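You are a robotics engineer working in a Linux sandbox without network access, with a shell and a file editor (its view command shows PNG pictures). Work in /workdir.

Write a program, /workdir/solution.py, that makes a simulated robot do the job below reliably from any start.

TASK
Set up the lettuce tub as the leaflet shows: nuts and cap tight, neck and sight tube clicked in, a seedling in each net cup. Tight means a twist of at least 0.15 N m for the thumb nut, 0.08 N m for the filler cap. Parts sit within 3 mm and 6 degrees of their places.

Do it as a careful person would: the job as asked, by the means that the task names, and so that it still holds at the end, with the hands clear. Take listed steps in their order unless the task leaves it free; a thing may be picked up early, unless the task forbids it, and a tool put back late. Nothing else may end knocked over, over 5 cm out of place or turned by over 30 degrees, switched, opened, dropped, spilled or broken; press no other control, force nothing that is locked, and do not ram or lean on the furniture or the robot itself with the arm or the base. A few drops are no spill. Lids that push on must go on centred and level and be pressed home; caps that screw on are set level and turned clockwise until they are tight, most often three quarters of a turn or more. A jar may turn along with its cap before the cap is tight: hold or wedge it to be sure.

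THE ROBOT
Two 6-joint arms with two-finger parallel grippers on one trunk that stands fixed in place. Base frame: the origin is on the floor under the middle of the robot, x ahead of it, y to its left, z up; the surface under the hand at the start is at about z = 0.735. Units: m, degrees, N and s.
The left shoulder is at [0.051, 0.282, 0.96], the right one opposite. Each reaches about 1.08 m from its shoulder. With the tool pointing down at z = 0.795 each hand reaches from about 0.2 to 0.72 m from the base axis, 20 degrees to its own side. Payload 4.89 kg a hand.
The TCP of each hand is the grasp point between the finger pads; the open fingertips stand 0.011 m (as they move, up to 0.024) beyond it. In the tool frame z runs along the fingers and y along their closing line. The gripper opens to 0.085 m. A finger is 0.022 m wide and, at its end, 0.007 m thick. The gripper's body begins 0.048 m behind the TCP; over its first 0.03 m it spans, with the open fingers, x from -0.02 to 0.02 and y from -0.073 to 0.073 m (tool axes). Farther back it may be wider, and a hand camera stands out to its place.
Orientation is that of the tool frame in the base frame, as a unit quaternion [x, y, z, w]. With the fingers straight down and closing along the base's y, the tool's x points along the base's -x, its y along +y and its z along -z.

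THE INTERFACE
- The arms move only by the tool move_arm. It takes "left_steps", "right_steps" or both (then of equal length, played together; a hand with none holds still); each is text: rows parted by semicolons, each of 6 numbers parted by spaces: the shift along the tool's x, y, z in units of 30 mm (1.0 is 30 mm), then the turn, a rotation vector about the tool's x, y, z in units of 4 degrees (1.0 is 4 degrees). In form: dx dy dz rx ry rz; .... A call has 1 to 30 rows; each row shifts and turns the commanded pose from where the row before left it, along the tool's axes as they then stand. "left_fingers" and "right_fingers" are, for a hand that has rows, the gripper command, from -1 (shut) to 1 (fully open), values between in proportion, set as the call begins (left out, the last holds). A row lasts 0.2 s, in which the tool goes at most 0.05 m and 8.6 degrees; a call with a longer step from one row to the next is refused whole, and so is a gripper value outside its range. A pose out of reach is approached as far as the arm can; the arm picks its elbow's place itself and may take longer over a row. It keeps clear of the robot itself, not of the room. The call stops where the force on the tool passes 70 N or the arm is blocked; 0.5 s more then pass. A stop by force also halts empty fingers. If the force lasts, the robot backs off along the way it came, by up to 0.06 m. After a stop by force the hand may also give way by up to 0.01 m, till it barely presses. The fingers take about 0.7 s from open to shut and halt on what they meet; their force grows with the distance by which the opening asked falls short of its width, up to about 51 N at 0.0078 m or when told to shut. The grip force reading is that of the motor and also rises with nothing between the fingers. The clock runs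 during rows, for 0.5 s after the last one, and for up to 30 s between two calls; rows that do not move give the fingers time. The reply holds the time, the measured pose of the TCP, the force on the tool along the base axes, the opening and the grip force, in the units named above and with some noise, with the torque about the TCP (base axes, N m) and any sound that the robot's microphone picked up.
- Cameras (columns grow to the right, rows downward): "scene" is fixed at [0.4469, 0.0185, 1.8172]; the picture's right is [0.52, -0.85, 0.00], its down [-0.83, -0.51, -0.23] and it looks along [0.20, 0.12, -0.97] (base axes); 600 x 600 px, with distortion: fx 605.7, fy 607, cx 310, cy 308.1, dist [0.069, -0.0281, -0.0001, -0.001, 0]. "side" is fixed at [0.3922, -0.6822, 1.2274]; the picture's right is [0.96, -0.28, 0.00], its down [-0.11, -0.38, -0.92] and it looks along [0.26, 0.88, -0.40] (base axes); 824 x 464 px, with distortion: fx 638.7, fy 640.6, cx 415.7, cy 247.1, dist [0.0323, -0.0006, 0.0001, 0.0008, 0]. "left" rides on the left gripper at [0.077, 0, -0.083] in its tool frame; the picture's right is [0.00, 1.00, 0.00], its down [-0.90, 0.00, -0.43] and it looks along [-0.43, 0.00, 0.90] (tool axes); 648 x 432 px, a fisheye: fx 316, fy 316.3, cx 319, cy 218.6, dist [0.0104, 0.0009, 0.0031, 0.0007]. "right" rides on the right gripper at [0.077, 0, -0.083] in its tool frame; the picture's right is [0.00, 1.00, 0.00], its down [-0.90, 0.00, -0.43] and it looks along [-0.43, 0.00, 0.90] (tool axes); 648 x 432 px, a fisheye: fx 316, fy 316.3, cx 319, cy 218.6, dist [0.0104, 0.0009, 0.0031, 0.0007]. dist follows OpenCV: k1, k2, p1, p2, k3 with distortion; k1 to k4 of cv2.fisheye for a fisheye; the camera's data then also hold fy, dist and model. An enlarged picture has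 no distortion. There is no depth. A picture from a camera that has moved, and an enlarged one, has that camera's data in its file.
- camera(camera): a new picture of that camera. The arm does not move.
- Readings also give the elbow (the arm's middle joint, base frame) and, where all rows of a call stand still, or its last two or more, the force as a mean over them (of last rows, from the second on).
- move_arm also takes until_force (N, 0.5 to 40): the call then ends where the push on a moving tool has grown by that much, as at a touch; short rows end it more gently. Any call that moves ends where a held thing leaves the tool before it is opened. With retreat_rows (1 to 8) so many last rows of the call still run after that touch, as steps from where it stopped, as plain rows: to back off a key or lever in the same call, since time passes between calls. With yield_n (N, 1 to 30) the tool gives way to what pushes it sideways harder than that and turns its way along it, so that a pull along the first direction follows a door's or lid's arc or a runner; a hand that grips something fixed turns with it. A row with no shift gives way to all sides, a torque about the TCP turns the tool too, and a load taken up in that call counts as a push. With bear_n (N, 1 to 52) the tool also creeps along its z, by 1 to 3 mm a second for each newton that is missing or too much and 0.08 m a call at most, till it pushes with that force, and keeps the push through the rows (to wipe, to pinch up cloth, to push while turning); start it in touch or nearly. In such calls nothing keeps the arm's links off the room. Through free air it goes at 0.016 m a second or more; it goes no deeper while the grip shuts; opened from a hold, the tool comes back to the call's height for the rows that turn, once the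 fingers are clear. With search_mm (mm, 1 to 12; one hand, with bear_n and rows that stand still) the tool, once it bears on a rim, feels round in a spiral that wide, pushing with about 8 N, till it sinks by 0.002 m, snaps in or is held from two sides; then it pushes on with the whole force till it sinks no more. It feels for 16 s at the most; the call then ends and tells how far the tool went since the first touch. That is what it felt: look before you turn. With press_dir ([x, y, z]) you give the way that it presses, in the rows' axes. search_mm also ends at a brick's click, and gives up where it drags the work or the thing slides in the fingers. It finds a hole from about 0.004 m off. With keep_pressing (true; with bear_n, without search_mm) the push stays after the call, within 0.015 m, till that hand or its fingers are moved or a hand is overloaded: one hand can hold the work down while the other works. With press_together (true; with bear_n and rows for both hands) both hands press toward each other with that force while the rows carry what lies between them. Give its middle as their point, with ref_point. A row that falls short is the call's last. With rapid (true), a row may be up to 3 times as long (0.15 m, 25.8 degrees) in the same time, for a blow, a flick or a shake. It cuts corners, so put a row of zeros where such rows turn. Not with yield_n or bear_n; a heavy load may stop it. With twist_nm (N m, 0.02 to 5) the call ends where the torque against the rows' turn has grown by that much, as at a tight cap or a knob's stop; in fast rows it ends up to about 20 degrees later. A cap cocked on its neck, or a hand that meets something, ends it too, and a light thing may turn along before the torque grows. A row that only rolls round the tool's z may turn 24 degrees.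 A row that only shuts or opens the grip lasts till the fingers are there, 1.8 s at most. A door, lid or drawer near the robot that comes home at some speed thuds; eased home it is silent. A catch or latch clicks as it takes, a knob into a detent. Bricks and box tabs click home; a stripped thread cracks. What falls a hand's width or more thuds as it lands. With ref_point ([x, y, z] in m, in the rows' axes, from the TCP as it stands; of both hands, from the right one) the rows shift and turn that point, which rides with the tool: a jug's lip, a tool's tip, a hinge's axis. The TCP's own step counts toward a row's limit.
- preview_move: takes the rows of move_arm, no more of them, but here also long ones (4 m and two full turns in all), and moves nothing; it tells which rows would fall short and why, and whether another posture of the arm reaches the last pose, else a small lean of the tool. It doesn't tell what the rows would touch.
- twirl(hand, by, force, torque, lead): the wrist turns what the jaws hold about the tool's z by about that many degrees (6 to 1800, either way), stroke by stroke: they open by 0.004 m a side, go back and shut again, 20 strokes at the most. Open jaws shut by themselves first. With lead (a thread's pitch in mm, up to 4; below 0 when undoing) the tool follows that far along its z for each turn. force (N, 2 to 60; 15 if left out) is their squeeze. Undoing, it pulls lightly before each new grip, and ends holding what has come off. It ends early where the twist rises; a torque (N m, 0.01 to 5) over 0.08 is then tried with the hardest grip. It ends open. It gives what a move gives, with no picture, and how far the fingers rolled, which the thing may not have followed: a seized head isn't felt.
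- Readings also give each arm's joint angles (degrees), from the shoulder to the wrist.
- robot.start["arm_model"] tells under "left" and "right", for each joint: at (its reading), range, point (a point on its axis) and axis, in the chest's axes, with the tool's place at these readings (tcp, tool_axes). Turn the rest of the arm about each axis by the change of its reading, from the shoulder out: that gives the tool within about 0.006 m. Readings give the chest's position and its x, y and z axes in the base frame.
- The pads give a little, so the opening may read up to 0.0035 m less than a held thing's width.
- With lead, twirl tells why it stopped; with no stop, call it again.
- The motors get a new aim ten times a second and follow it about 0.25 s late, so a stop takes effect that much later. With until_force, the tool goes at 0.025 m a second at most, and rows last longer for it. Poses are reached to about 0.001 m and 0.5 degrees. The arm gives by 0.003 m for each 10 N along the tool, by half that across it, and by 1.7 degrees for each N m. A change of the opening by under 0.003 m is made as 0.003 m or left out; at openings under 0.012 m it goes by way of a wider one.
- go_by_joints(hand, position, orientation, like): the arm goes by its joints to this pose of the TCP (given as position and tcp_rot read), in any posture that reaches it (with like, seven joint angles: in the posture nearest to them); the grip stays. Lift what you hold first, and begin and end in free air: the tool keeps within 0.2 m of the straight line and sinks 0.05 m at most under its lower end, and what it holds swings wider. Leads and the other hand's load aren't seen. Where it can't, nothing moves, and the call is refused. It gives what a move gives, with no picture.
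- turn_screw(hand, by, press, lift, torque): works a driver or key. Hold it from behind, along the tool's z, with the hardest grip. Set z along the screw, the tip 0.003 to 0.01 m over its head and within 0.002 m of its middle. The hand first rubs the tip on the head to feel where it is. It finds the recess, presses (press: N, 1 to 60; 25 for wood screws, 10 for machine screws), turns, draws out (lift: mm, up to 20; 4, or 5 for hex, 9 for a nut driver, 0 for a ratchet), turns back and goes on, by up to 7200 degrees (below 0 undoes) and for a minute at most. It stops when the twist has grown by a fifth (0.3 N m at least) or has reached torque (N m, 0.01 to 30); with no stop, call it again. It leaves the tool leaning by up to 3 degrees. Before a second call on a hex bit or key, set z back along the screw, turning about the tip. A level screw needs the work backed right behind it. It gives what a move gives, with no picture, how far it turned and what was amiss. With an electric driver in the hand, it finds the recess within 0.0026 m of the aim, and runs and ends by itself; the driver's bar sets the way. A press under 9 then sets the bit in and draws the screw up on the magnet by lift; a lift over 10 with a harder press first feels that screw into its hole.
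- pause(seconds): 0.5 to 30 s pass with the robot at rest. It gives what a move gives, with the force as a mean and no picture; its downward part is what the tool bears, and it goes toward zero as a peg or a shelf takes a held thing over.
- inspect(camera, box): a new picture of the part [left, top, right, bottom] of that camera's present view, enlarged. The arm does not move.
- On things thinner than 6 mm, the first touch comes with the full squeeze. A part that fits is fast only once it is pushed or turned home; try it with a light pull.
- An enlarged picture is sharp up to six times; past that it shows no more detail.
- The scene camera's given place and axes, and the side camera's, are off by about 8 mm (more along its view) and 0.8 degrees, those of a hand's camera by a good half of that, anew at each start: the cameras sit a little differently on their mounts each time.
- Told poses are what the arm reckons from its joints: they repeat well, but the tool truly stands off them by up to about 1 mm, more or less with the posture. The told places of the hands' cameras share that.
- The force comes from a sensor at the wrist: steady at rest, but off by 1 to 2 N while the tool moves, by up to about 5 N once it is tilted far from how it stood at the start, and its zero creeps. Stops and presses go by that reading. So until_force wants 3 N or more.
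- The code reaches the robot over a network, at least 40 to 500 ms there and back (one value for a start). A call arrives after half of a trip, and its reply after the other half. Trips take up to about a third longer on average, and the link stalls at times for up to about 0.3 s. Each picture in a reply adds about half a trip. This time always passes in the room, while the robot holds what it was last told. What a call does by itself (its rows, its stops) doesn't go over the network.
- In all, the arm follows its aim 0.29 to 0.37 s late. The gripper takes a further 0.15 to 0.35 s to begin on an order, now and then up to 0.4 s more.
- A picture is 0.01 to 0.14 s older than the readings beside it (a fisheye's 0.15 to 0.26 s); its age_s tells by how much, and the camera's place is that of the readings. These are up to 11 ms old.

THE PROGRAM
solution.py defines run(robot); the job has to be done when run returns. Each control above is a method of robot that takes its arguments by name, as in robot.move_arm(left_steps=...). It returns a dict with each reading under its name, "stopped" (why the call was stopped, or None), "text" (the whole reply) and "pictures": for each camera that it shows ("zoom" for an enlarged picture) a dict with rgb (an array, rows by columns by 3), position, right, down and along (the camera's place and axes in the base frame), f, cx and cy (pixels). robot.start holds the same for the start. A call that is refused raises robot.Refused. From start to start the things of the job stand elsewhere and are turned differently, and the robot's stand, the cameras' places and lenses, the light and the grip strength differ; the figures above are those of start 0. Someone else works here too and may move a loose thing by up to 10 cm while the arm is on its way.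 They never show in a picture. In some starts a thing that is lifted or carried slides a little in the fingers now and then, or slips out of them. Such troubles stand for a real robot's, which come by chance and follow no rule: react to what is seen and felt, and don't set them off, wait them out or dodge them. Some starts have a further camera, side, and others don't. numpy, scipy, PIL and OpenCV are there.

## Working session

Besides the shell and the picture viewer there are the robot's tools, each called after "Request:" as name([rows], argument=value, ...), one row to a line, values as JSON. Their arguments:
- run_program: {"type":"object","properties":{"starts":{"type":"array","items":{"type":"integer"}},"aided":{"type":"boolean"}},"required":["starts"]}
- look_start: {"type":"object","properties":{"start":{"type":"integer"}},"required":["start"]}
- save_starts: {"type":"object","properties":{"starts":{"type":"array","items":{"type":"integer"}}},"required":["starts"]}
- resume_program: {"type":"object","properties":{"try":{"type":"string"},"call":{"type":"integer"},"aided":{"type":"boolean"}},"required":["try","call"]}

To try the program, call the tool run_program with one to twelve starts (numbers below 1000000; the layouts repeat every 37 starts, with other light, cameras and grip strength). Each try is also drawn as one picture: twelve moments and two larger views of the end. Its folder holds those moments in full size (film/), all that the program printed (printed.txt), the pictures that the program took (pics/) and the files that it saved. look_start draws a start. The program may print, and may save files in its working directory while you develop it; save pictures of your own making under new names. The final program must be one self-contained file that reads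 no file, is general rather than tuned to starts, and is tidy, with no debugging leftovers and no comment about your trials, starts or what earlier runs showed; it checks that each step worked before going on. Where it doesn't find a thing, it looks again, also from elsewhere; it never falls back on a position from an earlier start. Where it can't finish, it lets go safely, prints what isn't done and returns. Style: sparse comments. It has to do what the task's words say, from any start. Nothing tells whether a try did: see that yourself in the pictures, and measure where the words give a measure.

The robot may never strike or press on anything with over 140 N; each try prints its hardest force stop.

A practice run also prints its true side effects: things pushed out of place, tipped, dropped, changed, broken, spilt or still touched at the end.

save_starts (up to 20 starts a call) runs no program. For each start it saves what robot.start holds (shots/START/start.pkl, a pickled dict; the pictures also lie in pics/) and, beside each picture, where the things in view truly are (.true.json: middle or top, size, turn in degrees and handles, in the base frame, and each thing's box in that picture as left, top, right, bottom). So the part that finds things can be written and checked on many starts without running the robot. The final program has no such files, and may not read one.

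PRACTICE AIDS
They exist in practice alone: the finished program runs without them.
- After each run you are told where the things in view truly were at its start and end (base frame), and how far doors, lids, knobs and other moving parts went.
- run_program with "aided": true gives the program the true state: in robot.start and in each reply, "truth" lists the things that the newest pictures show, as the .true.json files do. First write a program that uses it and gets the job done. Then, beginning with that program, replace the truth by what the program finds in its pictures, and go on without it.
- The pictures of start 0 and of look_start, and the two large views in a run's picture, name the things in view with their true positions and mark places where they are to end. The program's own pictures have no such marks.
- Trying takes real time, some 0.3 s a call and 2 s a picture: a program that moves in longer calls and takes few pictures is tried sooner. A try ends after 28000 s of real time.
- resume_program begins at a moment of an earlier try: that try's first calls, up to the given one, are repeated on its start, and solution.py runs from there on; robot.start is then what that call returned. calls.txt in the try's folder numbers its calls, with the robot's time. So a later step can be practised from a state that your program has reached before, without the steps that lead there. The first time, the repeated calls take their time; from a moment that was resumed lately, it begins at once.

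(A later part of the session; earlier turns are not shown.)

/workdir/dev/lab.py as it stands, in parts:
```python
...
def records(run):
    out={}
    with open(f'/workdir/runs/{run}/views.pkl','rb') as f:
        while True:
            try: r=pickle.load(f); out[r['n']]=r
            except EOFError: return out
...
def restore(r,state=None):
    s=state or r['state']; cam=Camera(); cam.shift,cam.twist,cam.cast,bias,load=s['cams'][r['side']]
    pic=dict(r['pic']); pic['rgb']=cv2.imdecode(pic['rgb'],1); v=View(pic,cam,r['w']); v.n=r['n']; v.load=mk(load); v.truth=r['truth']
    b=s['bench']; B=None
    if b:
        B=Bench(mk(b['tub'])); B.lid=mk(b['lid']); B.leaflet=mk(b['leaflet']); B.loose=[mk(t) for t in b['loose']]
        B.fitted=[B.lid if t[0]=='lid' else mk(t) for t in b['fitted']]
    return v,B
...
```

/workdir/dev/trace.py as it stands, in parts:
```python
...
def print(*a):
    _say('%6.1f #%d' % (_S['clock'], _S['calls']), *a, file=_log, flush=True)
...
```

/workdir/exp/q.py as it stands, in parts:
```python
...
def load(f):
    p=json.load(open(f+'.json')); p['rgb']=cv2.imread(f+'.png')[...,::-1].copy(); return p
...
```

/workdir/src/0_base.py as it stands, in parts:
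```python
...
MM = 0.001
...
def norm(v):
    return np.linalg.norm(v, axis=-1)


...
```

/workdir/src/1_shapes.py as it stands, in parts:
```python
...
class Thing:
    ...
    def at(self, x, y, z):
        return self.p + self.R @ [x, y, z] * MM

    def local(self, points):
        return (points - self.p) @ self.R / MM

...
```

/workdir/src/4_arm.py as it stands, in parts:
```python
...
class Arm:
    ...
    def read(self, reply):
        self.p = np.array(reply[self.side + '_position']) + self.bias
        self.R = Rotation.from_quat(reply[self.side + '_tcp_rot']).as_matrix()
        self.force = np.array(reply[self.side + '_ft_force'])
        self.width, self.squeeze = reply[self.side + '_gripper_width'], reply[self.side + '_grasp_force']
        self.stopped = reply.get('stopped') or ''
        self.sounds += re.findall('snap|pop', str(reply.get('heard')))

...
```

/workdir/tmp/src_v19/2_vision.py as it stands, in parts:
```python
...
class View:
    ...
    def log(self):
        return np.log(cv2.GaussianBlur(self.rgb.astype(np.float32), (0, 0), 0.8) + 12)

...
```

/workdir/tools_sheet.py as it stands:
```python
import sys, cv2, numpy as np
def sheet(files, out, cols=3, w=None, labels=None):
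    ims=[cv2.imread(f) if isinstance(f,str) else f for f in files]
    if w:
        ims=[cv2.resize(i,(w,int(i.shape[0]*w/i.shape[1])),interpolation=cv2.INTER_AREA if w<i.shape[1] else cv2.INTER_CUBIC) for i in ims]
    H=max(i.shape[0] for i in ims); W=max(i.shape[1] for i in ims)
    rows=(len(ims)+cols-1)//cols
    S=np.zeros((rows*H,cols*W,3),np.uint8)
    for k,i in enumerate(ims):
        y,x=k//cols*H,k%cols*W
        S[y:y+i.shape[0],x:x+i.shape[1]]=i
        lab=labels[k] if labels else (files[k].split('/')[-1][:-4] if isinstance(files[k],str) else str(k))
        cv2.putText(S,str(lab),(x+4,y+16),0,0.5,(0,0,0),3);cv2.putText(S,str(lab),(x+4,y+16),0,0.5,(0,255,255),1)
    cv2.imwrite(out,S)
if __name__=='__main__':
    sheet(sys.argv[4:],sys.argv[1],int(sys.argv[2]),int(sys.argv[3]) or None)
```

```bash
cd /workdir && python3 dev/t_grips.py cup 018 019 020; diff <(cat tmp/src_v19/5_plan.py) src/5_plan.py | head -80
```

```text
018_start4 t0 z-11. w48.8 g12.7 0.87 | t0 z-11.8 w48.8 g12.6 0.81 | t0 z-11.1 w48.4 g15.1 0.83 | t0 z-11.5 w48.8 g12.9 0.82 | t0 z-20.1 w48.0 g11.4 0.82 | t0 z-11.8 w47.5 g9.5 0.84
019_start0 t0 z-11. w47.5 g8.7 0.77 | t0 z-11.1 w47.3 g7.6 0.80 | t0 z-10.8 w48.3 g12.9 0.71 | t0 z-10.7 w48.1 g10.8 0.80 | t0 z-10.6 w48.1 g10.5 0.79 | t0 z-11. w48.3 g12.6 0.81 | t0 z-20.2 w48.3 g11.7 0.78
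019_start1 t0 z-11. w48.1 g10.1 0.84 | t0/-10 z-11.1 w48.1 g9.9 0.80 | t0/-10 z-11.1 w48.1 g10.8 0.80 | t0/-10 z-11.3 w48.5 g12.5 0.83 | t0 z-10.2 w48.5 g11.8 0.85 | t0 z-20.1 w47.1 g6.6 0.78
019_start10 
019_start11 t0 z-10.6 w48.0 g6.8 0.88 | t0 z-11.2 w47.2 g6.4 0.79 | t0 z-10.6 w48.4 g11.0 0.86 | t0 z-11.6 w49.2 g11.7 0.84 | t0 z-20.3 w47.2 g6.9 0.83 | t0 z-20.7 w47.6 g6.0 0.72
019_start2 
019_start3 
019_start5 t0 z-11.4 w47.6 g7.6 0.64
019_start6 t0 z-11.4 w48.4 g14.1 0.84 | t0/-10 z-11.4 w48.4 g13.8 0.75 | t0 z-10.8 w48.0 g13.5 0.82 | t0/-20 z-12.3 w47.6 g11.0 0.81 | t0/-10 z-11.4 w48.8 g13.8 0.65 | t0 z-11.3 w48.4 g16.6 0.72
019_start7 t0 z-10.5 w48.5 g12.4 0.83 | t0 z-11.2 w48.7 g14.7 0.74 | t0 z-11.7 w48.7 g14.6 0.78 | t0 z-10.9 w48.5 g13.1 0.78 | t0 z-20.2 w48.7 g13.6 0.83 | t0/-10 z-11.5 w48.7 g17.2 0.74
019_start8 t0 z-11.5 w48.4 g9.6 0.86 | t0 z-11.3 w47.6 g5.5 0.78 | t0 z-11. w48.8 g9.9 0.85 | t0 z-11.4 w46.8 g5.2 0.77 | t0 z-10.9 w48.4 g8.9 0.82 | t0 z-11.2 w48.8 g10.5 0.82
019_start9 t0 z-10.9 w48.4 g9.9 0.82 | t0 z-19.6 w48.4 g10.1 0.75 | t0 z-11.5 w48.0 g9.1 0.79 | t0/-10 z-11.7 w48.8 g11.0 0.79 | t0/-20 z-9.7 w48.4 g9.7 0.74 | t0 z-20.6 w48.8 g10.7 0.82
020_start1 t0 z-10.4 w48.1 g10.2 0.86 | t0/-10 z-10.3 w48.1 g10.3 0.82 | t0/-10 z-7.2 w48.8 g0.1L MISS | t0/-10 z-10.6 w45.2 g0.1 MISS | t0 z-10.5 w48.1 g10.6 0.81 | t0/-10 z-10.4 w47.7 g8.9 0.80 | t0 z-19.5 w46.7 g7.0 0.85 | t0 z-9.5 w46.0 g0.4L MISS | t0 z-9.5 w47.1 g7.7 0.80
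020_start10 t0 z-10.5 w48.3 g13.0 0.82 | t0 z-10.9 w47.7 g6.4 0.78 | t0 z-9.7 w48.0 g9.3 0.79 | t0 z-19.6 w47.4 g6.0 0.75 | t0 z-9.9 w48.3 g9.1 0.84 | t0 z-10.6 w47.4 g6.5 0.79
020_start2 t0 z-10.1 w48.5 g13.2 0.83 | t0 z-9.9 w46.7 g5.5 0.85 | t0 z-19.5 w48.8 g13.3 0.83 | t0 z-9.9 w48.1 g10.9 0.78 | t0 z-10.4 w47.7 g7.6 0.83 | t72/-72 z-43.9 w49.2 g0.4 MISS | t73/-72 z-43.8 w49.2 g2.2 MISS | t72/-72 z-43.5 w49.6 g1.4 MISS | t73/-72 z-44.3 w49.6 g3.8 ok | t73/-10 z-48.4 w47.7 g9.5 ok | t0 z-18.5 w48.5 g13.1 0.85
020_start3 t0 z-9.9 w47.9 g10.3 0.84 | t0 z-10.1 w47.9 g10.3 0.75 | t0 z-9.2 w48.3 g13.2 0.81 | t0 z-19.3 w47.9 g10.0 0.78 | t0 z-10. w48.3 g13.7 0.79 | t0 z-10.6 w48.3 g14.5 0.78
020_start5 t0 z-10.2 w47.6 g9.6 ok | t0/-20 z-8.7 w47.9 g7.8 0.83 | t0/-10 z-10.6 w47.6 g8.2 0.76 | t0/-10 z-10.1 w47.3 g5.7 0.76 | t0 z-10. w48.3 g10.3 0.85 | t0 z-19.7 w45.2 g0.1 MISS | t0 z-18.8 w48.3 g9.9 0.80 | t2 z-20.4 w49.0 g12.8 ok | t0 z-18.9 w47.3 g8.3 0.80
020_start8 t0 z-10.6 w48.4 g9.7 0.86 | t0 z-9.8 w48.4 g8.0 0.79 | t0 z-10.4 w47.6 g4.9 0.84 | t0 z-10. w47.2 g5.7 0.79 | t0 z-10.6 w48.4 g8.9 0.82 | t0 z-10.1 w48.4 g10.2 0.78
020_start9 t0 z-19.9 w48.0 g6.8 0.80 | t0 z-9.5 w48.4 g9.8 0.78 | t0 z-9.9 w48.0 g5.6 0.76 | t0/-10 z-10.6 w45.2 g0.1 MISS | t0/-20 z-8.7 w47.6 g7.2 MISS | t0/-10 z-10.1 w47.2 g5.7 0.80 | t0/-20 z-7.9 w47.2 g5.2 0.76 | t0 z-20. w48.4 g10.0 0.79
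12c12
<     NECK: [(19, 7, 25.7, 0), (19, 3, 25.7, 0), (9, 5, 36, 0), (9, 1, 36, 0)],
---
>     NECK: [(19, 5, 25.7, 0), (23.5, 3, 25.7, 0), (9, 5, 36, 0), (9, 1, 36, 0)],
15c15
<     SEEDLING: [(48, 7, 34.5, 32.2), (48, 3, 34.5, 32.2), (42, 5, 33.5, 31.2)],
---
>     SEEDLING: [(48, 7, 34.5, 31.8), (48, 3, 34.5, 31.8), (42, 5, 33.5, 31)],
18c18
< LEANS = (0, 10, 20, 32, 45, 57, 70, 90, 110, 125, 138)
---
> LEANS = (0, 10, 20, 32, 45, 55, 63, 72, 90, 110, 125, 138)
46c46,48
<         if np.min(shape.distance(placed(centres, grip.p, grip.R) / MM) - 1.1 * radii) > 0:
---
>         pad = np.array(list(product(range(-11, 12), [hold[2] / 2 + 1], tip_depth(grip.width) / MM - np.arange(30))))
>         gaps = shape.distance(placed(np.r_[centres, pad * MM], grip.p, grip.R) / MM)
>         if np.min(gaps - 1.1 * np.pad(radii, (0, len(pad)))) > 0:
57c59
<     usable = (spare > 0.012) & (tilt < 60) & (roll < 168)
---
>     usable = (spare > 0.012) & (tilt < 65) & (roll < 168)
86,87c88,90
<     for goal in goals:
<         plans = []
---
>     picks = [(arm, pick) for arm, pick in picks if pick.min() < np.inf]
>     for goal in goals if picks else ():
>         plans, ends = [], spins @ goal.R if goal.tilt < 1 else goal.R[None]
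90,99c93,101
<             if len(able):
<                 place = hand_costs(bench, arm, [choices[i] for i in able], goal.p, spins @ goal.R, thing, *without)
<                 for i, row in zip(able, place):
<                     j, k = np.argmin(pick[i] + RNG.uniform(0, 0.1, len(spins))), np.argmin(row)
<                     grip = copy(choices[i])
<                     grip.p, grip.R = grip.poses(0, spins[j])
<                     end = Thing(thing.shape, goal.p, spins[k] @ goal.R @ spins[j].T)
<                     plans.append(Plan(arm, grip, thing, end, pick[i, j] + row[k] + grip.cost + 0.3 * arms.index(arm)))
<         best = min(plans, key=lambda v: v.cost, default=None)
<         if best and best.cost < np.inf:
---
>             place = hand_costs(bench, arm, [choices[i] for i in able], goal.p, ends, thing, *without)
>             for i, row in zip(able, place):
>                 j, k = np.argmin(pick[i] + RNG.uniform(0, 0.1, len(spins))), np.argmin(row)
>                 grip = copy(choices[i])
>                 grip.p, grip.R = grip.poses(0, spins[j])
>                 end = Thing(thing.shape, goal.p, ends[k] @ spins[j].T)
>                 plans.append(Plan(arm, grip, thing, end, pick[i, j] + row[k] + grip.cost + 0.3 * arms.index(arm)))
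>         best = min(plans, key=lambda v: v.cost)
>         if best.cost < np.inf:
```

```bash
cd /workdir && for r in 020_start5 020_start9 020_start1; do echo == $r; grep -B14 'grip missed the net cup' runs/$r/log.txt | grep -v adjusted | cut -c1-260 | sed -e 's/  */ /g'; done
```

```text
== 020_start5
 #394 move r 10 {'fingers': 1.0} [-188.8 -346.9 95.7] F [1. 0. 0.] w85.3 g0.1 
 #395 view 95 bias [ 0.6 -0.15 0.35] [0.08 0.02 0.03]
 #396 move r 9 {'fingers': 1.0} [-188.2 -347.1 93.2] F [1. 0. 1.] w85.3 g0.1 
 #397 view 96 bias [ 0.88 -0.37 0.51] [-0.05 0.06 -0.03]
1274.8 #397 examine cup@[-187.9 -348. -78.9] t0 s0.94 -> cup@[-187.9 -348. -78.9] t0 s0.94 [95, 96]
1274.8 #397 plan cup@[-187.9 -348. -78.9] t0 s0.94 0 -> right lean 0 width 49 open 62 cost 1.7 cup@[-45. 26.5 -28.4] t0 s0.00 0.9s
 #398 move r 6 {'fingers': 0.46} [-188. -347.2 35.9] F [ 0. -0. 1.] w62.6 g0.1 
 #399 view 97 bias [ 0.98 -0.36 0.28] [-0.05 0.02 0.05]
1278.6 #399 confirm cup@[-188.2 -348.3 -78.9] t0 s0.89 [-0.29 -0.36 -0. ] shows 1.00
 #400 move r 3 [-188.4 -348.3 35.9] F [ 1. -0. 1.] w62.6 g0.0 
 #401 move r 16 {'until_force': 5} [-188. -348. -19.7] F [ 1. -0. 1.] w62.6 g0.1 
 #402 move r 1 {'fingers': 0.07} [-187.9 -348. -19.7] F [ 1. -0. 0.] w45.2 g0.1 
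1286.2 #402 Trying again: the grip missed the net cup.
== 020_start9
 #331 view 78 bias [ 0.51 -1. 0.15] [ 0.1 0.11 -0.1 ]
1149.8 #331 examine cup@[ 84.6 -302. -70. ] t0 s0.87 -> cup@[ 84.6 -302. -70. ] t0 s0.87 [77, 78]
1149.8 #331 plan cup@[ 84.6 -302. -70. ] t0 s0.87 0 -> left lean -10 width 49 open 62 cost 2.5 cup@[-44.3 86.2 -28.4] t0 s0.00 0.6s
 #332 move r 14 {'fingers': 1.0} [-389.8 -781.2 264.3] F [0. 0. 0.] w85.2 g0.0 
 #333 move l 16 {'fingers': 0.46} [ 83.1 -299.6 44.7] F [-1. -0. 0.] w62.4 g0.0 
 #334 view 79 bias [1.29 0.28 0.58] [ 0.04 0.1 -0.12]
1159.3 #334 confirm cup@[ 84.7 -300.6 -70. ] t0 s0.80 [ 0.04 1.38 -0. ] shows 1.00
 #335 move l 3 [ 82.8 -298.9 45.8] F [-0. -0. 0.] w62.4 g0.0 
 #336 move l 3 [ 81.8 -298.6 44.9] F [-0. -0. 0.] w62.4 g0.1 
 #337 move l 3 [ 82.1 -299.7 45.6] F [0. 0. 0.] w62.4 g0.1 
 #338 move l 17 {'until_force': 5} [ 82. -299.4 -10.7] F [-0. 0. 1.] w62.4 g0.1 
 #339 move l 1 {'fingers': 0.07} [ 82. -299.4 -10.6] F [-0. 0. 1.] w45.2 g0.1 
1170.4 #339 Trying again: the grip missed the net cup.
== 020_start1
 #373 move r 13 {'fingers': 1.0} [ 88.1 -299.3 102.7] F [ 0. -0. -1.] w85.1 g0.1 
 #374 view 90 bias [ 0.2 -1.08 -0.05] [-0.13 0.05 0.05]
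 #375 move r 9 {'fingers': 1.0} [ 89.8 -300.8 103.2] F [ 0. -0. -1.] w85.1 g0.0 
 #376 view 91 bias [ 0.74 -0.57 0.39] [ 0.03 -0.04 0.01]
1230.8 #376 examine cup@[ 88.3 -299.7 -70. ] t0 s0.87 -> cup@[ 88.3 -299.7 -70. ] t0 s0.87 [90, 91]
1230.8 #376 plan cup@[ 88.3 -299.7 -70. ] t0 s0.87 0 -> right lean -10 width 49 open 62 cost 3.1 cup@[ 45.7 -35.9 -28.4] t0 s0.00 0.4s
 #377 move r 7 {'fingers': 0.46} [ 85.4 -298.3 47.8] F [ 0. 0. -1.] w61.9 g0.0 
 #378 view 92 bias [ 0.28 -0.44 0.27] [-0.1 -0.01 0.06]
1234.6 #378 confirm cup@[ 88. -299.9 -70. ] t0 s0.89 [-0.25 -0.14 -0. ] shows 1.00
 #379 move r 3 [ 84.7 -299.1 47.4] F [ 0. 0. -2.] w61.9 g0.0 
 #380 move r 16 {'until_force': 5} [ 84.8 -299.2 -7.3] F [ 1. -1. -1.] w61.9 g0.0 
 #381 move r 1 {'fingers': 0.07} [ 84.7 -299.3 -7.2] F [ 0. -0. -1.] w48.8 g0.1 stopped in row 1 (right hand): the held thing left the tool; the commanded 
1243.2 #381 Trying again: the grip missed the net cup.
--
 #393 move r 9 {'fingers': 1.0} [ -24.1 -320.8 103.4] F [ 0. -0. -1.] w85.1 g0.1 
 #394 view 98 bias [ 0.19 -0.6 0.31] [ 0.02 -0.01 0.04]
1262.4 #394 examine cup@[ -25.6 -321. -70. ] t0 s0.97 -> cup@[ -25.6 -321. -70. ] t0 s0.97 [97, 98]
1262.4 #394 plan cup@[ -25.6 -321. -70. ] t0 s0.97 0 -> left lean -10 width 49 open 62 cost 2.5 cup@[ 45.7 -35.9 -28.4] t0 s0.00 0.7s
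 #395 move r 11 {'fingers': 1.0} [-382.8 -684.7 264.3] F [ 1. -0. -2.] w85.1 g0.0 
 #396 move l 15 {'fingers': 0.46} [ -29.6 -321.3 48. ] F [-0. 0. -0.] w62.3 g0.0 
 #397 move l 3 [ -27.9 -320. 45.2] F [-1. 0. 1.] w62.3 g0.0 
 #398 view 99 bias [ 0.8 0.04 -0.12] [0.01 0.03 0.08]
1272.9 #398 confirm cup@[ -25.5 -320.2 -70. ] t0 s0.87 [ 0.1 0.86 -0. ] shows 1.00
 #399 move l 3 [ -27.7 -319.3 45.1] F [-0. 0. 1.] w62.3 g0.0 
 #400 move l 16 {'until_force': 5} [ -27.9 -319.3 -10.6] F [-0. -0. 1.] w62.3 g0.0 
 #401 move l 1 {'fingers': 0.07} [ -27.8 -319.3 -10.6] F [-0. -0. 0.] w45.2 g0.1 
1280.6 #401 Trying again: the grip missed the net cup.
--
 #475 move r 13 {'fingers': 1.0} [ 88.1 -300.5 102.3] F [ 0. -1. -1.] w85.1 g0.1 
 #476 view 119 bias [ 0.22 -0.67 0.3 ] [-0.06 0.02 0.09]
 #477 move r 9 {'fingers': 1.0} [ 88.1 -299.6 104.1] F [ 1. -1. -2.] w85.1 g0.1 
 #478 view 120 bias [ 0.38 -0.94 0.21] [0.02 0.03 0.01]
1434.7 #478 examine cup@[ 87.5 -301.6 -70. ] t0 s0.86 -> cup@[ 87.5 -301.6 -70. ] t0 s0.86 [119, 120]
1434.7 #478 plan cup@[ 87.5 -301.6 -70. ] t0 s0.86 0 -> right lean 0 width 49 open 62 cost 1.6 cup@[-46.3 -34.7 -28.4] t0 s0.00 0.7s
 #479 move r 5 {'fingers': 0.46} [ 87.2 -301.8 44.3] F [ 1. 0. -1.] w61.9 g0.1 
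 #480 view 121 bias [ 0.47 -0.6 0.54] [-0.02 -0.02 0.08]
1438.2 #480 confirm cup@[ 87.9 -299.2 -70. ] t0 s0.89 [0.48 2.36 0. ] shows 1.00
 #481 move r 3 [ 87.8 -299.5 45.2] F [ 0. 0. -1.] w61.9 g0.0 
 #482 move r 16 {'until_force': 5} [ 88. -299.4 -10. ] F [ 1. 0. -1.] w61.9 g0.0 
 #483 move r 1 {'fingers': 0.07} [ 87.9 -299.4 -9.5] F [ 1. -0. -1.] w46.0 g0.4 stopped in row 1 (right hand): the held thing left the tool; the commanded 
1446.7 #483 Trying again: the grip missed the net cup.
```

```bash
cd /workdir && diff tmp/src_v19/4_arm.py src/4_arm.py; diff <(sed -n '/def take/,/def lift/p' tmp/src_v19/6_hands.py) <(sed -n '/def take/,/def lift/p' src/6_hands.py); grep -n -A3 "#381 move\|#401 move\|#483 move" runs/020_start1/log.txt | cut -c1-300; grep -n '^ *381\|^ *401\|^ *402' runs/020_start1/calls.txt | cut -c1-400; ls runs/020_start1 runs/020_start1/pics | head -30
```

```text
25c25
<     def __init__(self, robot, side):
---
>     def __init__(self, robot, side, sounds):
28c28
<         self.camera, self.bias, self.load, self.sounds = Camera(), np.zeros(3), None, []
---
>         self.camera, self.bias, self.load, self.sounds = Camera(), np.zeros(3), None, sounds
531:        #381 move r 1 {'fingers': 0.07} [  84.7 -299.3   -7.2] F [ 0. -0. -1.] w48.8 g0.1 stopped in row 1 (right hand): the held thing left the tool; the commanded 
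532-1243.2 #381 Trying again: the grip missed the net cup.
533-        #382 move r 1 {'fingers': 0.46} [  84.8 -299.3   -7.3] F [ 1. -0. -1.] w61.6 g0.1 
534-        #383 move r 4  [  84.3 -299.1   53.3] F [ 1. -0. -2.] w61.6 g0.1 
--
560:        #401 move l 1 {'fingers': 0.07} [ -27.8 -319.3  -10.6] F [-0. -0.  0.] w45.2 g0.1 
561-1280.6 #401 Trying again: the grip missed the net cup.
562-        #402 move l 1 {'fingers': 0.46} [ -27.8 -319.3  -10.6] F [-0. -0.  0.] w62.3 g0.1 
563-        #403 move l 4  [ -28.  -319.2   48.7] F [-0.  0. -0.] w62.3 g0.2 
--
681:        #483 move r 1 {'fingers': 0.07} [  87.9 -299.4   -9.5] F [ 1. -0. -1.] w46.0 g0.4 stopped in row 1 (right hand): the held thing left the tool; the commanded 
682-1446.7 #483 Trying again: the grip missed the net cup.
683-        #484 move r 1 {'fingers': 0.46} [  87.9 -299.4   -9.6] F [ 1. -0. -1.] w61.6 g0.1 
684-        #485 move r 4  [  87.8 -299.5   50.1] F [ 1. -0. -1.] w61.6 g0.2 
381:381 1243.2 s move_arm
401:401 1280.6 s move_arm
402:402 1282.4 s move_arm
runs/020_start1:
calls.txt
film
film.png
log.txt
pics
printed.txt
solution.py
views.pkl

runs/020_start1/pics:
000_left.json
000_left.png
000_right.json
000_right.png
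000_scene.json
000_scene.png
000_side.json
000_side.png
003_zoom.json
003_zoom.png
006_zoom.json
006_zoom.png
008_zoom.json
008_zoom.png
011_zoom.json
011_zoom.png
013_zoom.json
013_zoom.png
016_zoom.json
```

```bash
cd /workdir && python3 dev/show.py 020_start1 h60 92 93 94 99 100 h100 101 h60 121 122 020_start5 97 98 020_start9 79 80 81 && grep -v '^        ' runs/020_start1/log.txt | awk '{n=substr($2,2)+0; if (n>=376 && n<=420) print}' | cut -c1-200
```

```text
1230.8 #376 examine cup@[  88.3 -299.7  -70. ] t0 s0.87 -> cup@[  88.3 -299.7  -70. ] t0 s0.87 [90, 91]
1230.8 #376 plan cup@[  88.3 -299.7  -70. ] t0 s0.87 0 -> right lean -10 width 49 open 62 cost 3.1 cup@[ 45.7 -35.9 -28.4] t0 s0.00 0.4s
1234.6 #378 confirm cup@[  88.  -299.9  -70. ] t0 s0.89 [-0.25 -0.14 -0.  ] shows 1.00
1243.2 #381 Trying again: the grip missed the net cup.
1248.7 #386 inplace cup@[ 47.1 -34.  -28.4] t0 s0.33 [1.42 1.86 0.  ] False view 94
1252.2 #388 inplace cup@[ 49.1 -37.2 -28.4] t0 s0.37 [ 3.44 -1.3   0.  ] False view 95
1256.2 #390 inplace cup@[ 48.  -33.1 -28.4] t0 s0.35 [2.34 2.77 0.01] False view 96
1262.4 #394 examine cup@[ -25.6 -321.   -70. ] t0 s0.97 -> cup@[ -25.6 -321.   -70. ] t0 s0.97 [97, 98]
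1262.4 #394 plan cup@[ -25.6 -321.   -70. ] t0 s0.97 0 -> left lean -10 width 49 open 62 cost 2.5 cup@[ 45.7 -35.9 -28.4] t0 s0.00 0.7s
1272.9 #398 confirm cup@[ -25.5 -320.2  -70. ] t0 s0.87 [ 0.1   0.86 -0.  ] shows 1.00
1280.6 #401 Trying again: the grip missed the net cup.
1286.1 #406 inplace cup@[ 46.4 -34.1 -28.4] t0 s0.29 [0.75 1.83 0.  ] False view 101
1289.7 #408 inplace cup@[ 44.2 -39.8 -28.4] t0 s0.35 [-1.48 -3.91  0.  ] False view 102
1293.5 #410 inplace cup@[ 48.6 -38.6 -28.4] t0 s0.33 [ 2.94 -2.75 -0.  ] False view 103
1299.5 #414 examine cup@[   4.5 -236.3  -70. ] t0 s0.86 -> cup@[   4.  -235.8  -70. ] t0 s0.91 [104, 105]
1299.5 #414 plan cup@[   4.  -235.8  -70. ] t0 s0.91 0 -> left lean 0 width 49 open 62 cost 1.8 cup@[ 45.7 -35.9 -28.4] t0 s0.00 1.1s
1303.3 #416 confirm cup@[   3.7 -236.3  -70. ] t0 s0.88 [-0.31 -0.46 -0.  ] shows 1.00
```

View /workdir/tmp/s.png

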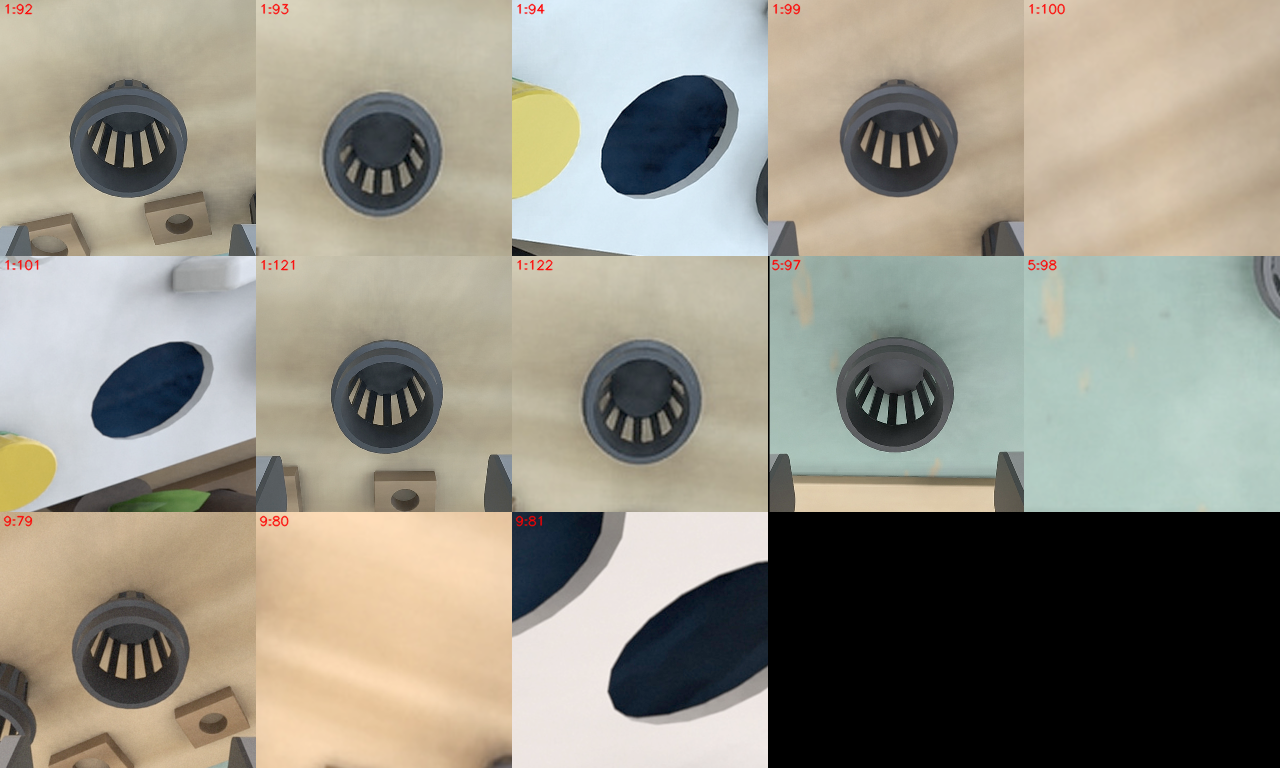

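```bash
cd /workdir && for r in 020_start3 020_start5; do grep -v '^        ' runs/$r/log.txt | grep -e 'plan seedling' -e 'load seedling' | awk '/plan/{p=$0} /load/{if(p){print p, "=>", $0; p=""}}' | sed -e 's/  */ /g' -e 's/cost.*=>//' -e 's/\] \[.*//' | cut -c1-170; done; python3 - <<'E'
exec(open('dev/lab.py').read())
for run in ('020_start3','020_start5'):
    R=records(run); r=R[max(R)]
    seen={}
    for n in R:
        for t in R[n]['truth'] or []:
            if 'plant' in t['name'] or 'seedling' in t['name']: seen[n,str(t.get('id',t['name']))]=t
    print(list(seen.items())[-1])
E
```

```text
1248.7 #417 plan seedling@[170.3 -33.5 -70. ] t0 s0.78 0 -> left lean 0 width 34 open 48  1271.6 #429 load seedling@[46.2 87.9 30.5] t0 s0.06 [-0.12 -0.15 -0.05
1292.7 #444 plan seedling@[171.3 -33.2 -70. ] t0 s0.68 0 -> left lean 0 width 34 open 48  1310.7 #453 load seedling@[45.7 87.5 31.3] t1 s0.06 [-0.16 0.03 -0.74
1331.7 #468 plan seedling@[170.3 -33.9 -70. ] t0 s0.76 0 -> left lean 0 width 34 open 48  1348.1 #476 load seedling@[45.8 87.5 30. ] t1 s0.03 [-0.71 -0.04 -0.08
1369.1 #491 plan seedling@[170. 36.6 -70. ] t0 s0.84 0 -> left lean 0 width 34 open 48  1396.1 #505 load seedling@[49.1 87.8 24.4] t4 s0.74 [-5.36 0.41 5.89
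1413.3 #515 plan seedling@[ 170.5 -103.9 -70. ] t0 s0.81 0 -> left lean 0 width 34 open 48  1432.3 #524 load seedling@[48.8 24.1 27.6] t1 s0.68 [-2.33 0.88 2.67
1449.0 #534 plan seedling@[169.8 106.6 -70. ] t0 s0.83 0 -> left lean 0 width 34 open 48  1468.2 #543 load seedling@[ 47.5 -36.3 26.9] t3 s0.71 [-2.91 0.16 3.21
1492.7 #558 plan seedling@[ 170.8 -173.8 -70. ] t0 s0.83 0 -> left lean 0 width 34 open 48  1514.5 #567 load seedling@[-41.8 89. 23.4] t5 s0.75 [-5.22 0.35 6.2 
1534.4 #579 plan seedling@[169.7 176.5 -70. ] t0 s0.76 0 -> left lean 0 width 34 open 48  1555.1 #588 load seedling@[-44.5 27. 28.8] t1 s0.69 [-1.03 0.62 1.35
1572.0 #598 plan seedling@[170.1 -34. -70. ] t0 s0.78 0 -> left lean 0 width 34 open 48  1595.7 #609 load seedling@[-45.8 -36.1 30.3] t2 s-0.04 [-1.14 0.13 -0.59
1617.2 #624 plan seedling@[169.9 -34.1 -70. ] t0 s0.73 0 -> left lean 0 width 34 open 48  1640.3 #635 load seedling@[-45.7 -35.5 30.4] t2 s-0.03 [-0.91 -0.09 -1.06
1661.6 #650 plan seedling@[170. -33.5 -70. ] t0 s0.76 0 -> left lean 0 width 34 open 48  1680.2 #658 load seedling@[-45.4 -35.5 29.7] t1 s-0.05 [-0.28 0.01 -0.32
1701.5 #673 plan seedling@[169.6 -34.1 -70. ] t0 s0.76 0 -> left lean 0 width 34 open 48  1719.8 #681 load seedling@[-46.9 -38.5 28.5] t5 s-0.03 [ 0.73 -0.26 1.09
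1741.2 #696 plan seedling@[170.1 -32. -70. ] t0 s0.72 0 -> left lean 0 width 34 open 48  1763.3 #707 load seedling@[-47.2 -41.1 28.9] t6 s-0.02 [ 0.39 -0.25 0.9 
1784.6 #722 plan seedling@[170.3 -32.4 -70. ] t0 s0.73 0 -> left lean 0 width 34 open 48  1808.7 #734 load seedling@[-45. -34.4 29.1] t1 s-0.05 [-1.46 -0.12 -0.39
1830.0 #749 plan seedling@[169.6 -33.7 -70. ] t0 s0.72 0 -> left lean 0 width 34 open 48  1851.3 #759 load seedling@[-46.9 -40. 28.7] t5 s-0.03 [0.05 0.03 1.56
1872.8 #774 plan seedling@[170.5 -33. -70. ] t0 s0.73 0 -> left lean 0 width 34 open 48  1897.1 #786 load seedling@[-46.8 -36.9 30.2] t3 s-0.05 [-0.24 0.02 -0.48
1406.3 #466 plan seedling@[ 25. -209.9 -70. ] t0 s0.81 0 -> left lean -10 width 34 open 48  1431.9 #476 load seedling@[49.3 86.9 25.5] t1 s0.62 [-3.22 0.22 5.13
1455.5 #488 plan seedling@[ 170.7 -106.4 -70. ] t0 s0.72 0 -> right lean -20 width 34 open 48  1476.0 #498 load seedling@[45.4 24.4 32.5] t2 s0.20 [-0.09 -0.1 -2.58
1502.1 #514 plan seedling@[168.8 35. -70. ] t0 s0.74 0 -> left lean -20 width 34 open 48  1521.1 #523 load seedling@[48.6 26.4 26.9] t1 s0.64 [-1.42 -1.07 3.17
1549.8 #538 plan seedling@[ 170.7 -107.2 -70. ] t0 s0.73 0 -> right lean -20 width 34 open 48  1569.5 #548 load seedling@[ 46.6 -35.5 32.9] t1 s0.14 [-1.56 0.1 -2.2 
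1596.1 #564 plan seedling@[167.7 175.2 -70. ] t0 s0.75 0 -> left lean 0 width 34 open 48  1613.9 #572 load seedling@[ 48.9 -38.1 23.8] t4 s0.74 [-6.54 -0.12 6.6 
1632.6 #583 plan seedling@[168.2 105.1 -70. ] t0 s0.63 0 -> left lean -10 width 34 open 48  1650.7 #591 load seedling@[-40.9 87.1 27.7] t2 s0.66 [-5.17 0.17 2.91
1680.7 #607 plan seedling@[ 170.8 -107.5 -70. ] t0 s0.76 0 -> right lean -20 width 34 open 48  1703.3 #618 load seedling@[-46.5 25. 30.7] t2 s0.10 [ 0.6 -0.16 -0.16
1730.3 #634 plan seedling@[169.3 -35. -70. ] t0 s0.64 0 -> left lean -20 width 34 open 48  1751.9 #643 load seedling@[-41.5 30.7 27.3] t3 s0.69 [-5.63 -0.19 6.08
1778.0 #656 plan seedling@[ 171. -107.2 -70. ] t0 s0.75 0 -> right lean -20 width 34 open 48  1800.8 #667 load seedling@[-47.6 -40.6 29. ] t7 s0.02 [ 1.31 -0.01 0.32
1822.3 #682 plan seedling@[ 170.8 -107.1 -70. ] t0 s0.74 0 -> right lean -20 width 34 open 48  1843.8 #692 load seedling@[-47.7 -39.8 29.7] t4 s0.01 [1.62 0.13 0.59
1865.7 #707 plan seedling@[ 170.9 -107.3 -70. ] t0 s0.75 0 -> right lean -20 width 34 open 48  1885.4 #716 load seedling@[-44.5 -32.9 30.2] t2 s-0.03 [0.02 0.02 0.65
1907.2 #731 plan seedling@[ 170.8 -107.1 -70. ] t0 s0.75 0 -> right lean -20 width 34 open 48  1927.1 #740 load seedling@[-47.6 -40. 28.3] t5 s0.03 [ 2.19 -0.05 1.36
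1948.9 #755 plan seedling@[ 169.4 -106.9 -70. ] t0 s0.73 0 -> right lean -20 width 34 open 48  1968.3 #764 load seedling@[-47.8 -39.7 29.6] t5 s-0.00 [ 0.89 -0.02 0.16
1989.7 #779 plan seedling@[ 170.2 -105.4 -70. ] t0 s0.74 0 -> right lean -20 width 34 open 48  2009.1 #788 load seedling@[-47.8 -41. 29. ] t7 s0.02 [ 1.15 -0.04 0.47
2030.8 #803 plan seedling@[ 169. -105.8 -70. ] t0 s0.72 0 -> right lean -20 width 34 open 48  2050.3 #812 load seedling@[-47. -37.8 28.9] t4 s-0.00 [ 0.63 -0.06 0.42
2071.7 #827 plan seedling@[ 169.2 -106.1 -70. ] t0 s0.72 0 -> right lean -20 width 34 open 48  2091.2 #836 load seedling@[-48.4 -41.6 30.8] t7 s-0.00 [1.63 0.07 0.13
((219, 'lettuce seedling'), {'name': 'lettuce seedling', 'centre': [0.563, 0.318, 0.831], 'size': [0.041, 0.034, 0.084], 'yaw': -17.0, 'tilt': 0, 'foot_top_z': [0.789, 0.873]})
((235, 'lettuce seedling'), {'name': 'lettuce seedling', 'centre': [0.804, 0.167, 0.831], 'size': [0.041, 0.034, 0.084], 'yaw': 149.0, 'tilt': 0, 'foot_top_z': [0.789, 0.873]})
```

```bash
cd /workdir && cat > dev/t_seedgrip.py <<'E'
exec(open('dev/lab.py').read())
import re
for run in sys.argv[1:]:
    R=records(run); L=open(f'runs/{run}/log.txt').read().split('\n'); print(run); last=None
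    for i,l in enumerate(L):
        if ' confirm seedling' in l:
            n=int(re.search(r'view (\d+)',L[i-1]).group(1)); r=R[n]; v,B=restore(r)
            T=[t for t in r['truth'] if 'seedling' in t['name']]
            t=min(T,key=lambda t:norm(np.array(t['centre'])-r['centre']))
            g=[];res='?'
            for x in L[i+1:i+25]:
                if "'fingers'" in x and ' 1 {' in x: m=re.search(r"\} \[(.*?)\] F \[(.*?)\] w(\S+) g(\S+)(.*)",x); g.append((m.group(1),m.group(3),m.group(4)))
                if ' load ' in x: res=re.search(r' s(\S+)',x.split('] t')[1]).group(1); break
                if 'Trying' in x or 'examine' in x: break
            y=v.tool_R[:,1]; rel=(np.degrees(np.arctan2(y[1],y[0]))-t['yaw'])%180
            if len(g)<2: continue
            tcp=B.tub.at(*map(float,g[1][0].split())); off=(np.array(t['centre'])-tcp)@v.tool_R/MM
            print('  size',t['size'],'tilt',t['tilt'],'rel %3.0f'%rel,'off',off.round(1),'w',g[0][1],g[0][2],g[1][1],g[1][2],res)
E
python3 dev/t_seedgrip.py 020_start3 020_start5 020_start2 020_start8 020_start9 020_start10
```

```text
020_start3
  size [0.041, 0.034, 0.084] tilt 0 rel 111 off [ 1.8  0.8 23. ] w 36.4 0.1 32.0 0.2 0.06
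  size [0.041, 0.034, 0.084] tilt 0 rel 110 off [ 2.5  1.1 23.2] w 36.0 0.3 32.0 0.1 0.06
  size [0.041, 0.034, 0.084] tilt 0 rel 110 off [ 2.7  1.1 23.9] w 36.0 0.0 32.0 0.0 0.03
  size [0.041, 0.034, 0.084] tilt 0 rel 107 off [-1.1  0.9 23.9] w 36.0 0.0 30.9 1.0 0.74
  size [0.041, 0.034, 0.084] tilt 0 rel 122 off [ 2.7  1.8 28.2] w 36.4 0.0 31.6 1.8 0.68
  size [0.041, 0.034, 0.084] tilt 0 rel  93 off [ 0.8 -0.3 28. ] w 36.7 0.1 32.3 0.4 0.71
  size [0.041, 0.034, 0.084] tilt 0 rel 109 off [ 0.4 -1.4 23.8] w 36.0 0.0 30.9 1.7 0.75
  size [0.041, 0.034, 0.084] tilt 0 rel 107 off [ 1.7 -0.7 23.8] w 36.4 0.1 30.9 2.0 0.69
  size [0.041, 0.034, 0.084] tilt 0 rel 110 off [ 3.3  0.6 23.4] w 36.4 0.0 32.3 0.1 -0.04
  size [0.041, 0.034, 0.084] tilt 0 rel 111 off [ 3.4  1.6 23.2] w 36.4 0.0 32.3 0.1 -0.03
  size [0.041, 0.034, 0.084] tilt 0 rel 110 off [ 2.6  1.  23.2] w 36.4 0.1 32.3 0.0 -0.05
  size [0.041, 0.034, 0.084] tilt 0 rel 109 off [ 3.4  0.8 23.5] w 36.4 0.0 32.3 0.0 -0.03
  size [0.041, 0.034, 0.084] tilt 0 rel 109 off [ 3.1  0.8 24.2] w 36.4 0.1 32.3 0.1 -0.02
  size [0.041, 0.034, 0.084] tilt 0 rel 109 off [ 2.3  1.5 24.1] w 36.4 0.1 32.3 0.0 -0.05
  size [0.041, 0.034, 0.084] tilt 0 rel 109 off [ 2.4  1.2 23.6] w 36.4 0.1 32.3 0.0 -0.03
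  size [0.041, 0.034, 0.084] tilt 0 rel 110 off [ 2.1  1.  23.6] w 36.4 0.0 32.3 0.1 -0.05
020_start5
  size [0.041, 0.034, 0.084] tilt 0 rel 108 off [ 3.5 -0.6 23.3] w 36.4 0.1 30.9 1.5 0.62
  size [0.041, 0.034, 0.084] tilt 0 rel 121 off [ 4.8  1.8 27.1] w 36.4 0.0 32.0 0.1 0.20
  size [0.041, 0.034, 0.084] tilt 0 rel  94 off [ 2.7  0.1 27.1] w 36.0 0.0 30.9 2.3 0.64
  size [0.041, 0.034, 0.084] tilt 0 rel 123 off [ 7.4  1.5 25.6] w 36.0 0.1 32.0 0.1 0.14
  size [0.041, 0.034, 0.084] tilt 0 rel 108 off [-0.9 -1.5 24. ] w 36.4 0.1 30.9 1.9 0.74
  size [0.041, 0.034, 0.084] tilt 0 rel  92 off [ 0.7 -1.9 28.8] w 36.4 0.2 31.3 1.5 0.66
  size [0.041, 0.034, 0.084] tilt 0 rel 123 off [ 6.4  2.3 25.5] w 36.0 0.0 32.0 0.1 0.10
  size [0.041, 0.034, 0.084] tilt 0 rel  92 off [ 2.6 -1.  27. ] w 36.7 0.0 32.3 1.2 0.69
  size [0.041, 0.034, 0.084] tilt 0 rel 122 off [ 7.   1.6 25.5] w 36.0 0.1 32.0 0.2 0.02
  size [0.041, 0.034, 0.084] tilt 0 rel 123 off [ 7.8  2.1 25.6] w 36.0 0.0 32.0 0.1 0.01
  size [0.041, 0.034, 0.084] tilt 0 rel 123 off [ 4.   0.3 26.5] w 36.0 0.0 32.0 0.1 -0.03
  size [0.041, 0.034, 0.084] tilt 0 rel 123 off [ 6.7  2.2 25.7] w 36.0 0.1 32.0 0.1 0.03
  size [0.041, 0.034, 0.084] tilt 0 rel 122 off [ 4.4  2.8 26.6] w 36.0 0.0 32.0 0.1 -0.00
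  size [0.041, 0.034, 0.084] tilt 0 rel 122 off [ 3.5  0.5 26.3] w 36.0 0.1 32.0 0.1 0.02
  size [0.041, 0.034, 0.084] tilt 0 rel 123 off [ 3.5  0.3 26.8] w 36.0 0.0 32.0 0.0 -0.00
  size [0.041, 0.034, 0.084] tilt 0 rel 123 off [ 4.2  0.8 26.6] w 36.0 0.0 32.0 0.1 -0.00
020_start2
  size [0.041, 0.034, 0.084] tilt 0 rel 110 off [ 1.5  1.3 23.1] w 36.5 0.1 30.8 1.7 0.74
  size [0.041, 0.034, 0.084] tilt 0 rel 107 off [-1.  -0.1 23.9] w 36.5 0.1 30.8 3.0 0.76
  size [0.041, 0.034, 0.084] tilt 0 rel 121 off [ 0.4  0.4 27.9] w 36.5 0.2 31.2 1.9 0.74
  size [0.041, 0.034, 0.084] tilt 0 rel 108 off [ 2.2 -0.  23.4] w 35.9 0.1 30.8 1.6 0.73
  size [0.041, 0.034, 0.084] tilt 0 rel  93 off [-3.2  0.2 27.9] w 35.9 0.0 31.2 1.3 0.70
  size [0.041, 0.034, 0.084] tilt 0 rel 106 off [ 0.2  0.3 23.3] w 36.5 0.1 32.5 0.2 0.79
020_start8
  size [0.041, 0.034, 0.084] tilt 0 rel 108 off [ 2.2  0.6 24.4] w 36.3 0.0 30.8 1.5 0.71
  size [0.041, 0.034, 0.084] tilt 0 rel 107 off [ 3.1  0.4 23.9] w 36.3 0.1 32.4 0.0 0.69
  size [0.041, 0.034, 0.084] tilt 0 rel 122 off [ 0.3 -0.8 24. ] w 36.3 0.1 32.0 0.0 0.66
  size [0.041, 0.034, 0.084] tilt 0 rel 106 off [ 2.7  0.3 23.9] w 35.9 0.0 32.4 0.5 0.78
  size [0.041, 0.034, 0.084] tilt 0 rel 108 off [ 0.2 -1.5 23.5] w 36.3 0.1 32.4 0.6 0.70
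  size [0.041, 0.034, 0.084] tilt 0 rel 107 off [-0.1 -0.7 23.4] w 36.3 0.1 30.8 1.6 0.68
020_start9
  size [0.041, 0.034, 0.084] tilt 0 rel 110 off [ 2.9  0.7 26. ] w 36.0 0.1 32.4 0.2 0.71
  size [0.041, 0.034, 0.084] tilt 0 rel 124 off [ 2.1 -1.6 26.1] w 36.0 0.0 36.8 1.2 0.74
  size [0.041, 0.034, 0.084] tilt 0 rel 103 off [ 2.8 -0.5 21.7] w 36.0 0.0 32.4 0.1 0.75
  size [0.041, 0.034, 0.084] tilt 0 rel 107 off [-0.3  0.3 23. ] w 36.0 0.2 30.8 1.6 0.72
  size [0.041, 0.034, 0.084] tilt 0 rel  94 off [-0.6 -0.8 26.7] w 36.4 0.1 31.6 1.7 0.80
  size [0.041, 0.034, 0.084] tilt 0 rel 109 off [-0.5 -0.8 22. ] w 36.0 0.1 32.4 1.0 0.76
020_start10
  size [0.041, 0.034, 0.084] tilt 0 rel 110 off [ 1.1  0.1 23.9] w 36.5 0.1 31.4 1.8 0.76
  size [0.041, 0.034, 0.084] tilt 0 rel  94 off [ 0.1 -1.3 28.2] w 36.5 0.1 31.7 2.0 0.76
  size [0.041, 0.034, 0.084] tilt 0 rel 122 off [ 2.  -0.  27.3] w 35.8 0.1 32.3 1.2 0.77
  size [0.041, 0.034, 0.084] tilt 0 rel 109 off [-1.1 -0.9 27.6] w 36.5 0.1 30.7 1.6 0.72
  size [0.041, 0.034, 0.084] tilt 0 rel 108 off [ 1.1  0.2 23.2] w 36.5 0.1 30.7 1.3 0.72
  size [0.041, 0.034, 0.084] tilt 0 rel 107 off [-0.7 -1.2 23.9] w 36.5 0.1 32.3 0.5 0.79
```

```bash
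cd /workdir && python3 - <<'E'
exec(open('dev/lab.py').read())
R=records('020_start5'); v,B=restore(R[20])
for t in json.load(open('shots/5/pics/000_scene.true.json'))['things']:
    if 'seed' in t['name']: print(t['name'],B.tub.local(np.array(t['centre'])).round(),t['yaw'],t['tilt'],{k:v for k,v in t.items() if k not in('name','centre','yaw','tilt','size')})
for n in sorted(R)[118::6]:
    print(n,[(B.tub.local(np.array(t['centre'])).round(1).tolist(),t['yaw'],t['tilt'],t['size']) for t in R[n]['truth'] or [] if 'seed' in t['name'] and abs(B.tub.local(np.array(t['centre']))[1]+105)<10 and B.tub.local(np.array(t['centre']))[0]>150])
E
cat runs/020_start5/printed.txt | tail -5; ls exp; grep -l -i 'plant' runs/*/printed.txt | head
```

```text
lettuce seedling [168. 174. -29.] -90.0 0 {'foot_top_z': [0.744, 0.828], 'box': [87, 324, 118, 356]}
lettuce seedling [169. 105. -29.] -23.0 0 {'foot_top_z': [0.744, 0.828], 'box': [129, 302, 157, 336]}
lettuce seedling [170.  36. -29.] 44.0 0 {'foot_top_z': [0.744, 0.828], 'box': [165, 285, 195, 316]}
lettuce seedling [169. -34. -29.] 111.0 0 {'foot_top_z': [0.744, 0.828], 'box': [210, 264, 232, 297]}
lettuce seedling [ 169. -105.  -29.] 178.0 0 {'foot_top_z': [0.744, 0.828], 'box': [248, 247, 268, 279]}
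lettuce seedling [  24. -209.  -29.] -177.0 0 {'foot_top_z': [0.744, 0.828], 'box': [345, 290, 369, 322]}
119 [([168.0, -105.9, -29.4], 178.0, 0, [0.041, 0.034, 0.084])]
125 [([168.0, -105.9, -29.4], 178.0, 0, [0.041, 0.034, 0.084])]
131 [([168.0, -105.9, -29.4], 178.0, 0, [0.041, 0.034, 0.084])]
137 [([168.0, -105.9, -29.4], 177.0, 0, [0.041, 0.034, 0.084])]
143 [([168.0, -105.9, -29.4], 177.0, 0, [0.041, 0.034, 0.084])]
149 [([168.0, -105.9, -29.4], 177.0, 0, [0.041, 0.034, 0.084])]
155 [([168.0, -105.9, -29.4], 177.0, 0, [0.041, 0.034, 0.084])]
161 [([168.0, -105.9, -29.4], 177.0, 0, [0.041, 0.034, 0.084])]
167 [([168.0, -105.9, -29.4], 177.0, 0, [0.041, 0.034, 0.084])]
173 [([168.0, -105.9, -29.4], 176.0, 0, [0.041, 0.034, 0.084])]
179 [([168.0, -105.9, -29.4], 176.0, 0, [0.041, 0.034, 0.084])]
185 [([168.0, -105.9, -29.4], 176.0, 0, [0.041, 0.034, 0.084])]
191 [([168.0, -105.9, -29.4], 176.0, 0, [0.041, 0.034, 0.084])]
197 [([168.0, -105.9, -29.4], 176.0, 0, [0.041, 0.034, 0.084])]
203 [([168.0, -105.9, -29.4], 176.0, 0, [0.041, 0.034, 0.084])]
209 [([169.0, -105.9, -29.4], 175.0, 0, [0.041, 0.034, 0.084])]
215 [([169.0, -105.9, -29.4], 175.0, 0, [0.041, 0.034, 0.084])]
221 [([169.0, -105.9, -29.4], 175.0, 0, [0.041, 0.034, 0.084])]
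227 [([169.0, -105.9, -29.4], 175.0, 0, [0.041, 0.034, 0.084])]
233 [([169.0, -105.9, -29.4], 175.0, 0, [0.041, 0.034, 0.084])]
cal1.py
cal2.py
e1.py
e2.py
e3.py
e4.py
e5.py
lib0.py
m1.py
m2.py
m3.py
m4.py
off.py
q.py
sor0.py
vis0.py
```

```bash
cd /workdir && grep -v '^$' runs/020_start5/log.txt | awk '{ if (match($0,/#[0-9]+/)) n=substr($0,RSTART+1,RLENGTH-1)+0; if (n>=466 && n<=836) print }' | grep -E "move" | awk '{ match($0,/F \[[^]]*\]/); s=substr($0,RSTART+3,RLENGTH-4); split(s,a," "); m=0; for(i in a){v=a[i]<0?-a[i]:a[i]+0; if(v>m)m=v}; match($0,/ g[0-9.]+/); g=substr($0,RSTART+2,RLENGTH-2)+0; if (m>2 || g>2 || /stopped/) print }' | sed -e 's/  */ /g' | cut -c1-200
```

```text
 #495 move r 1 {'fingers': -0.25} [ 164.7 -109.7 -2.3] F [ 0. 0. -1.] w32.0 g0.1 stopped in row 1 (right hand): the held thing left the tool; the commanded 
 #520 move l 1 {'fingers': -0.25} [164.3 30. -3.1] F [-0. -0. 1.] w30.9 g2.3 
```

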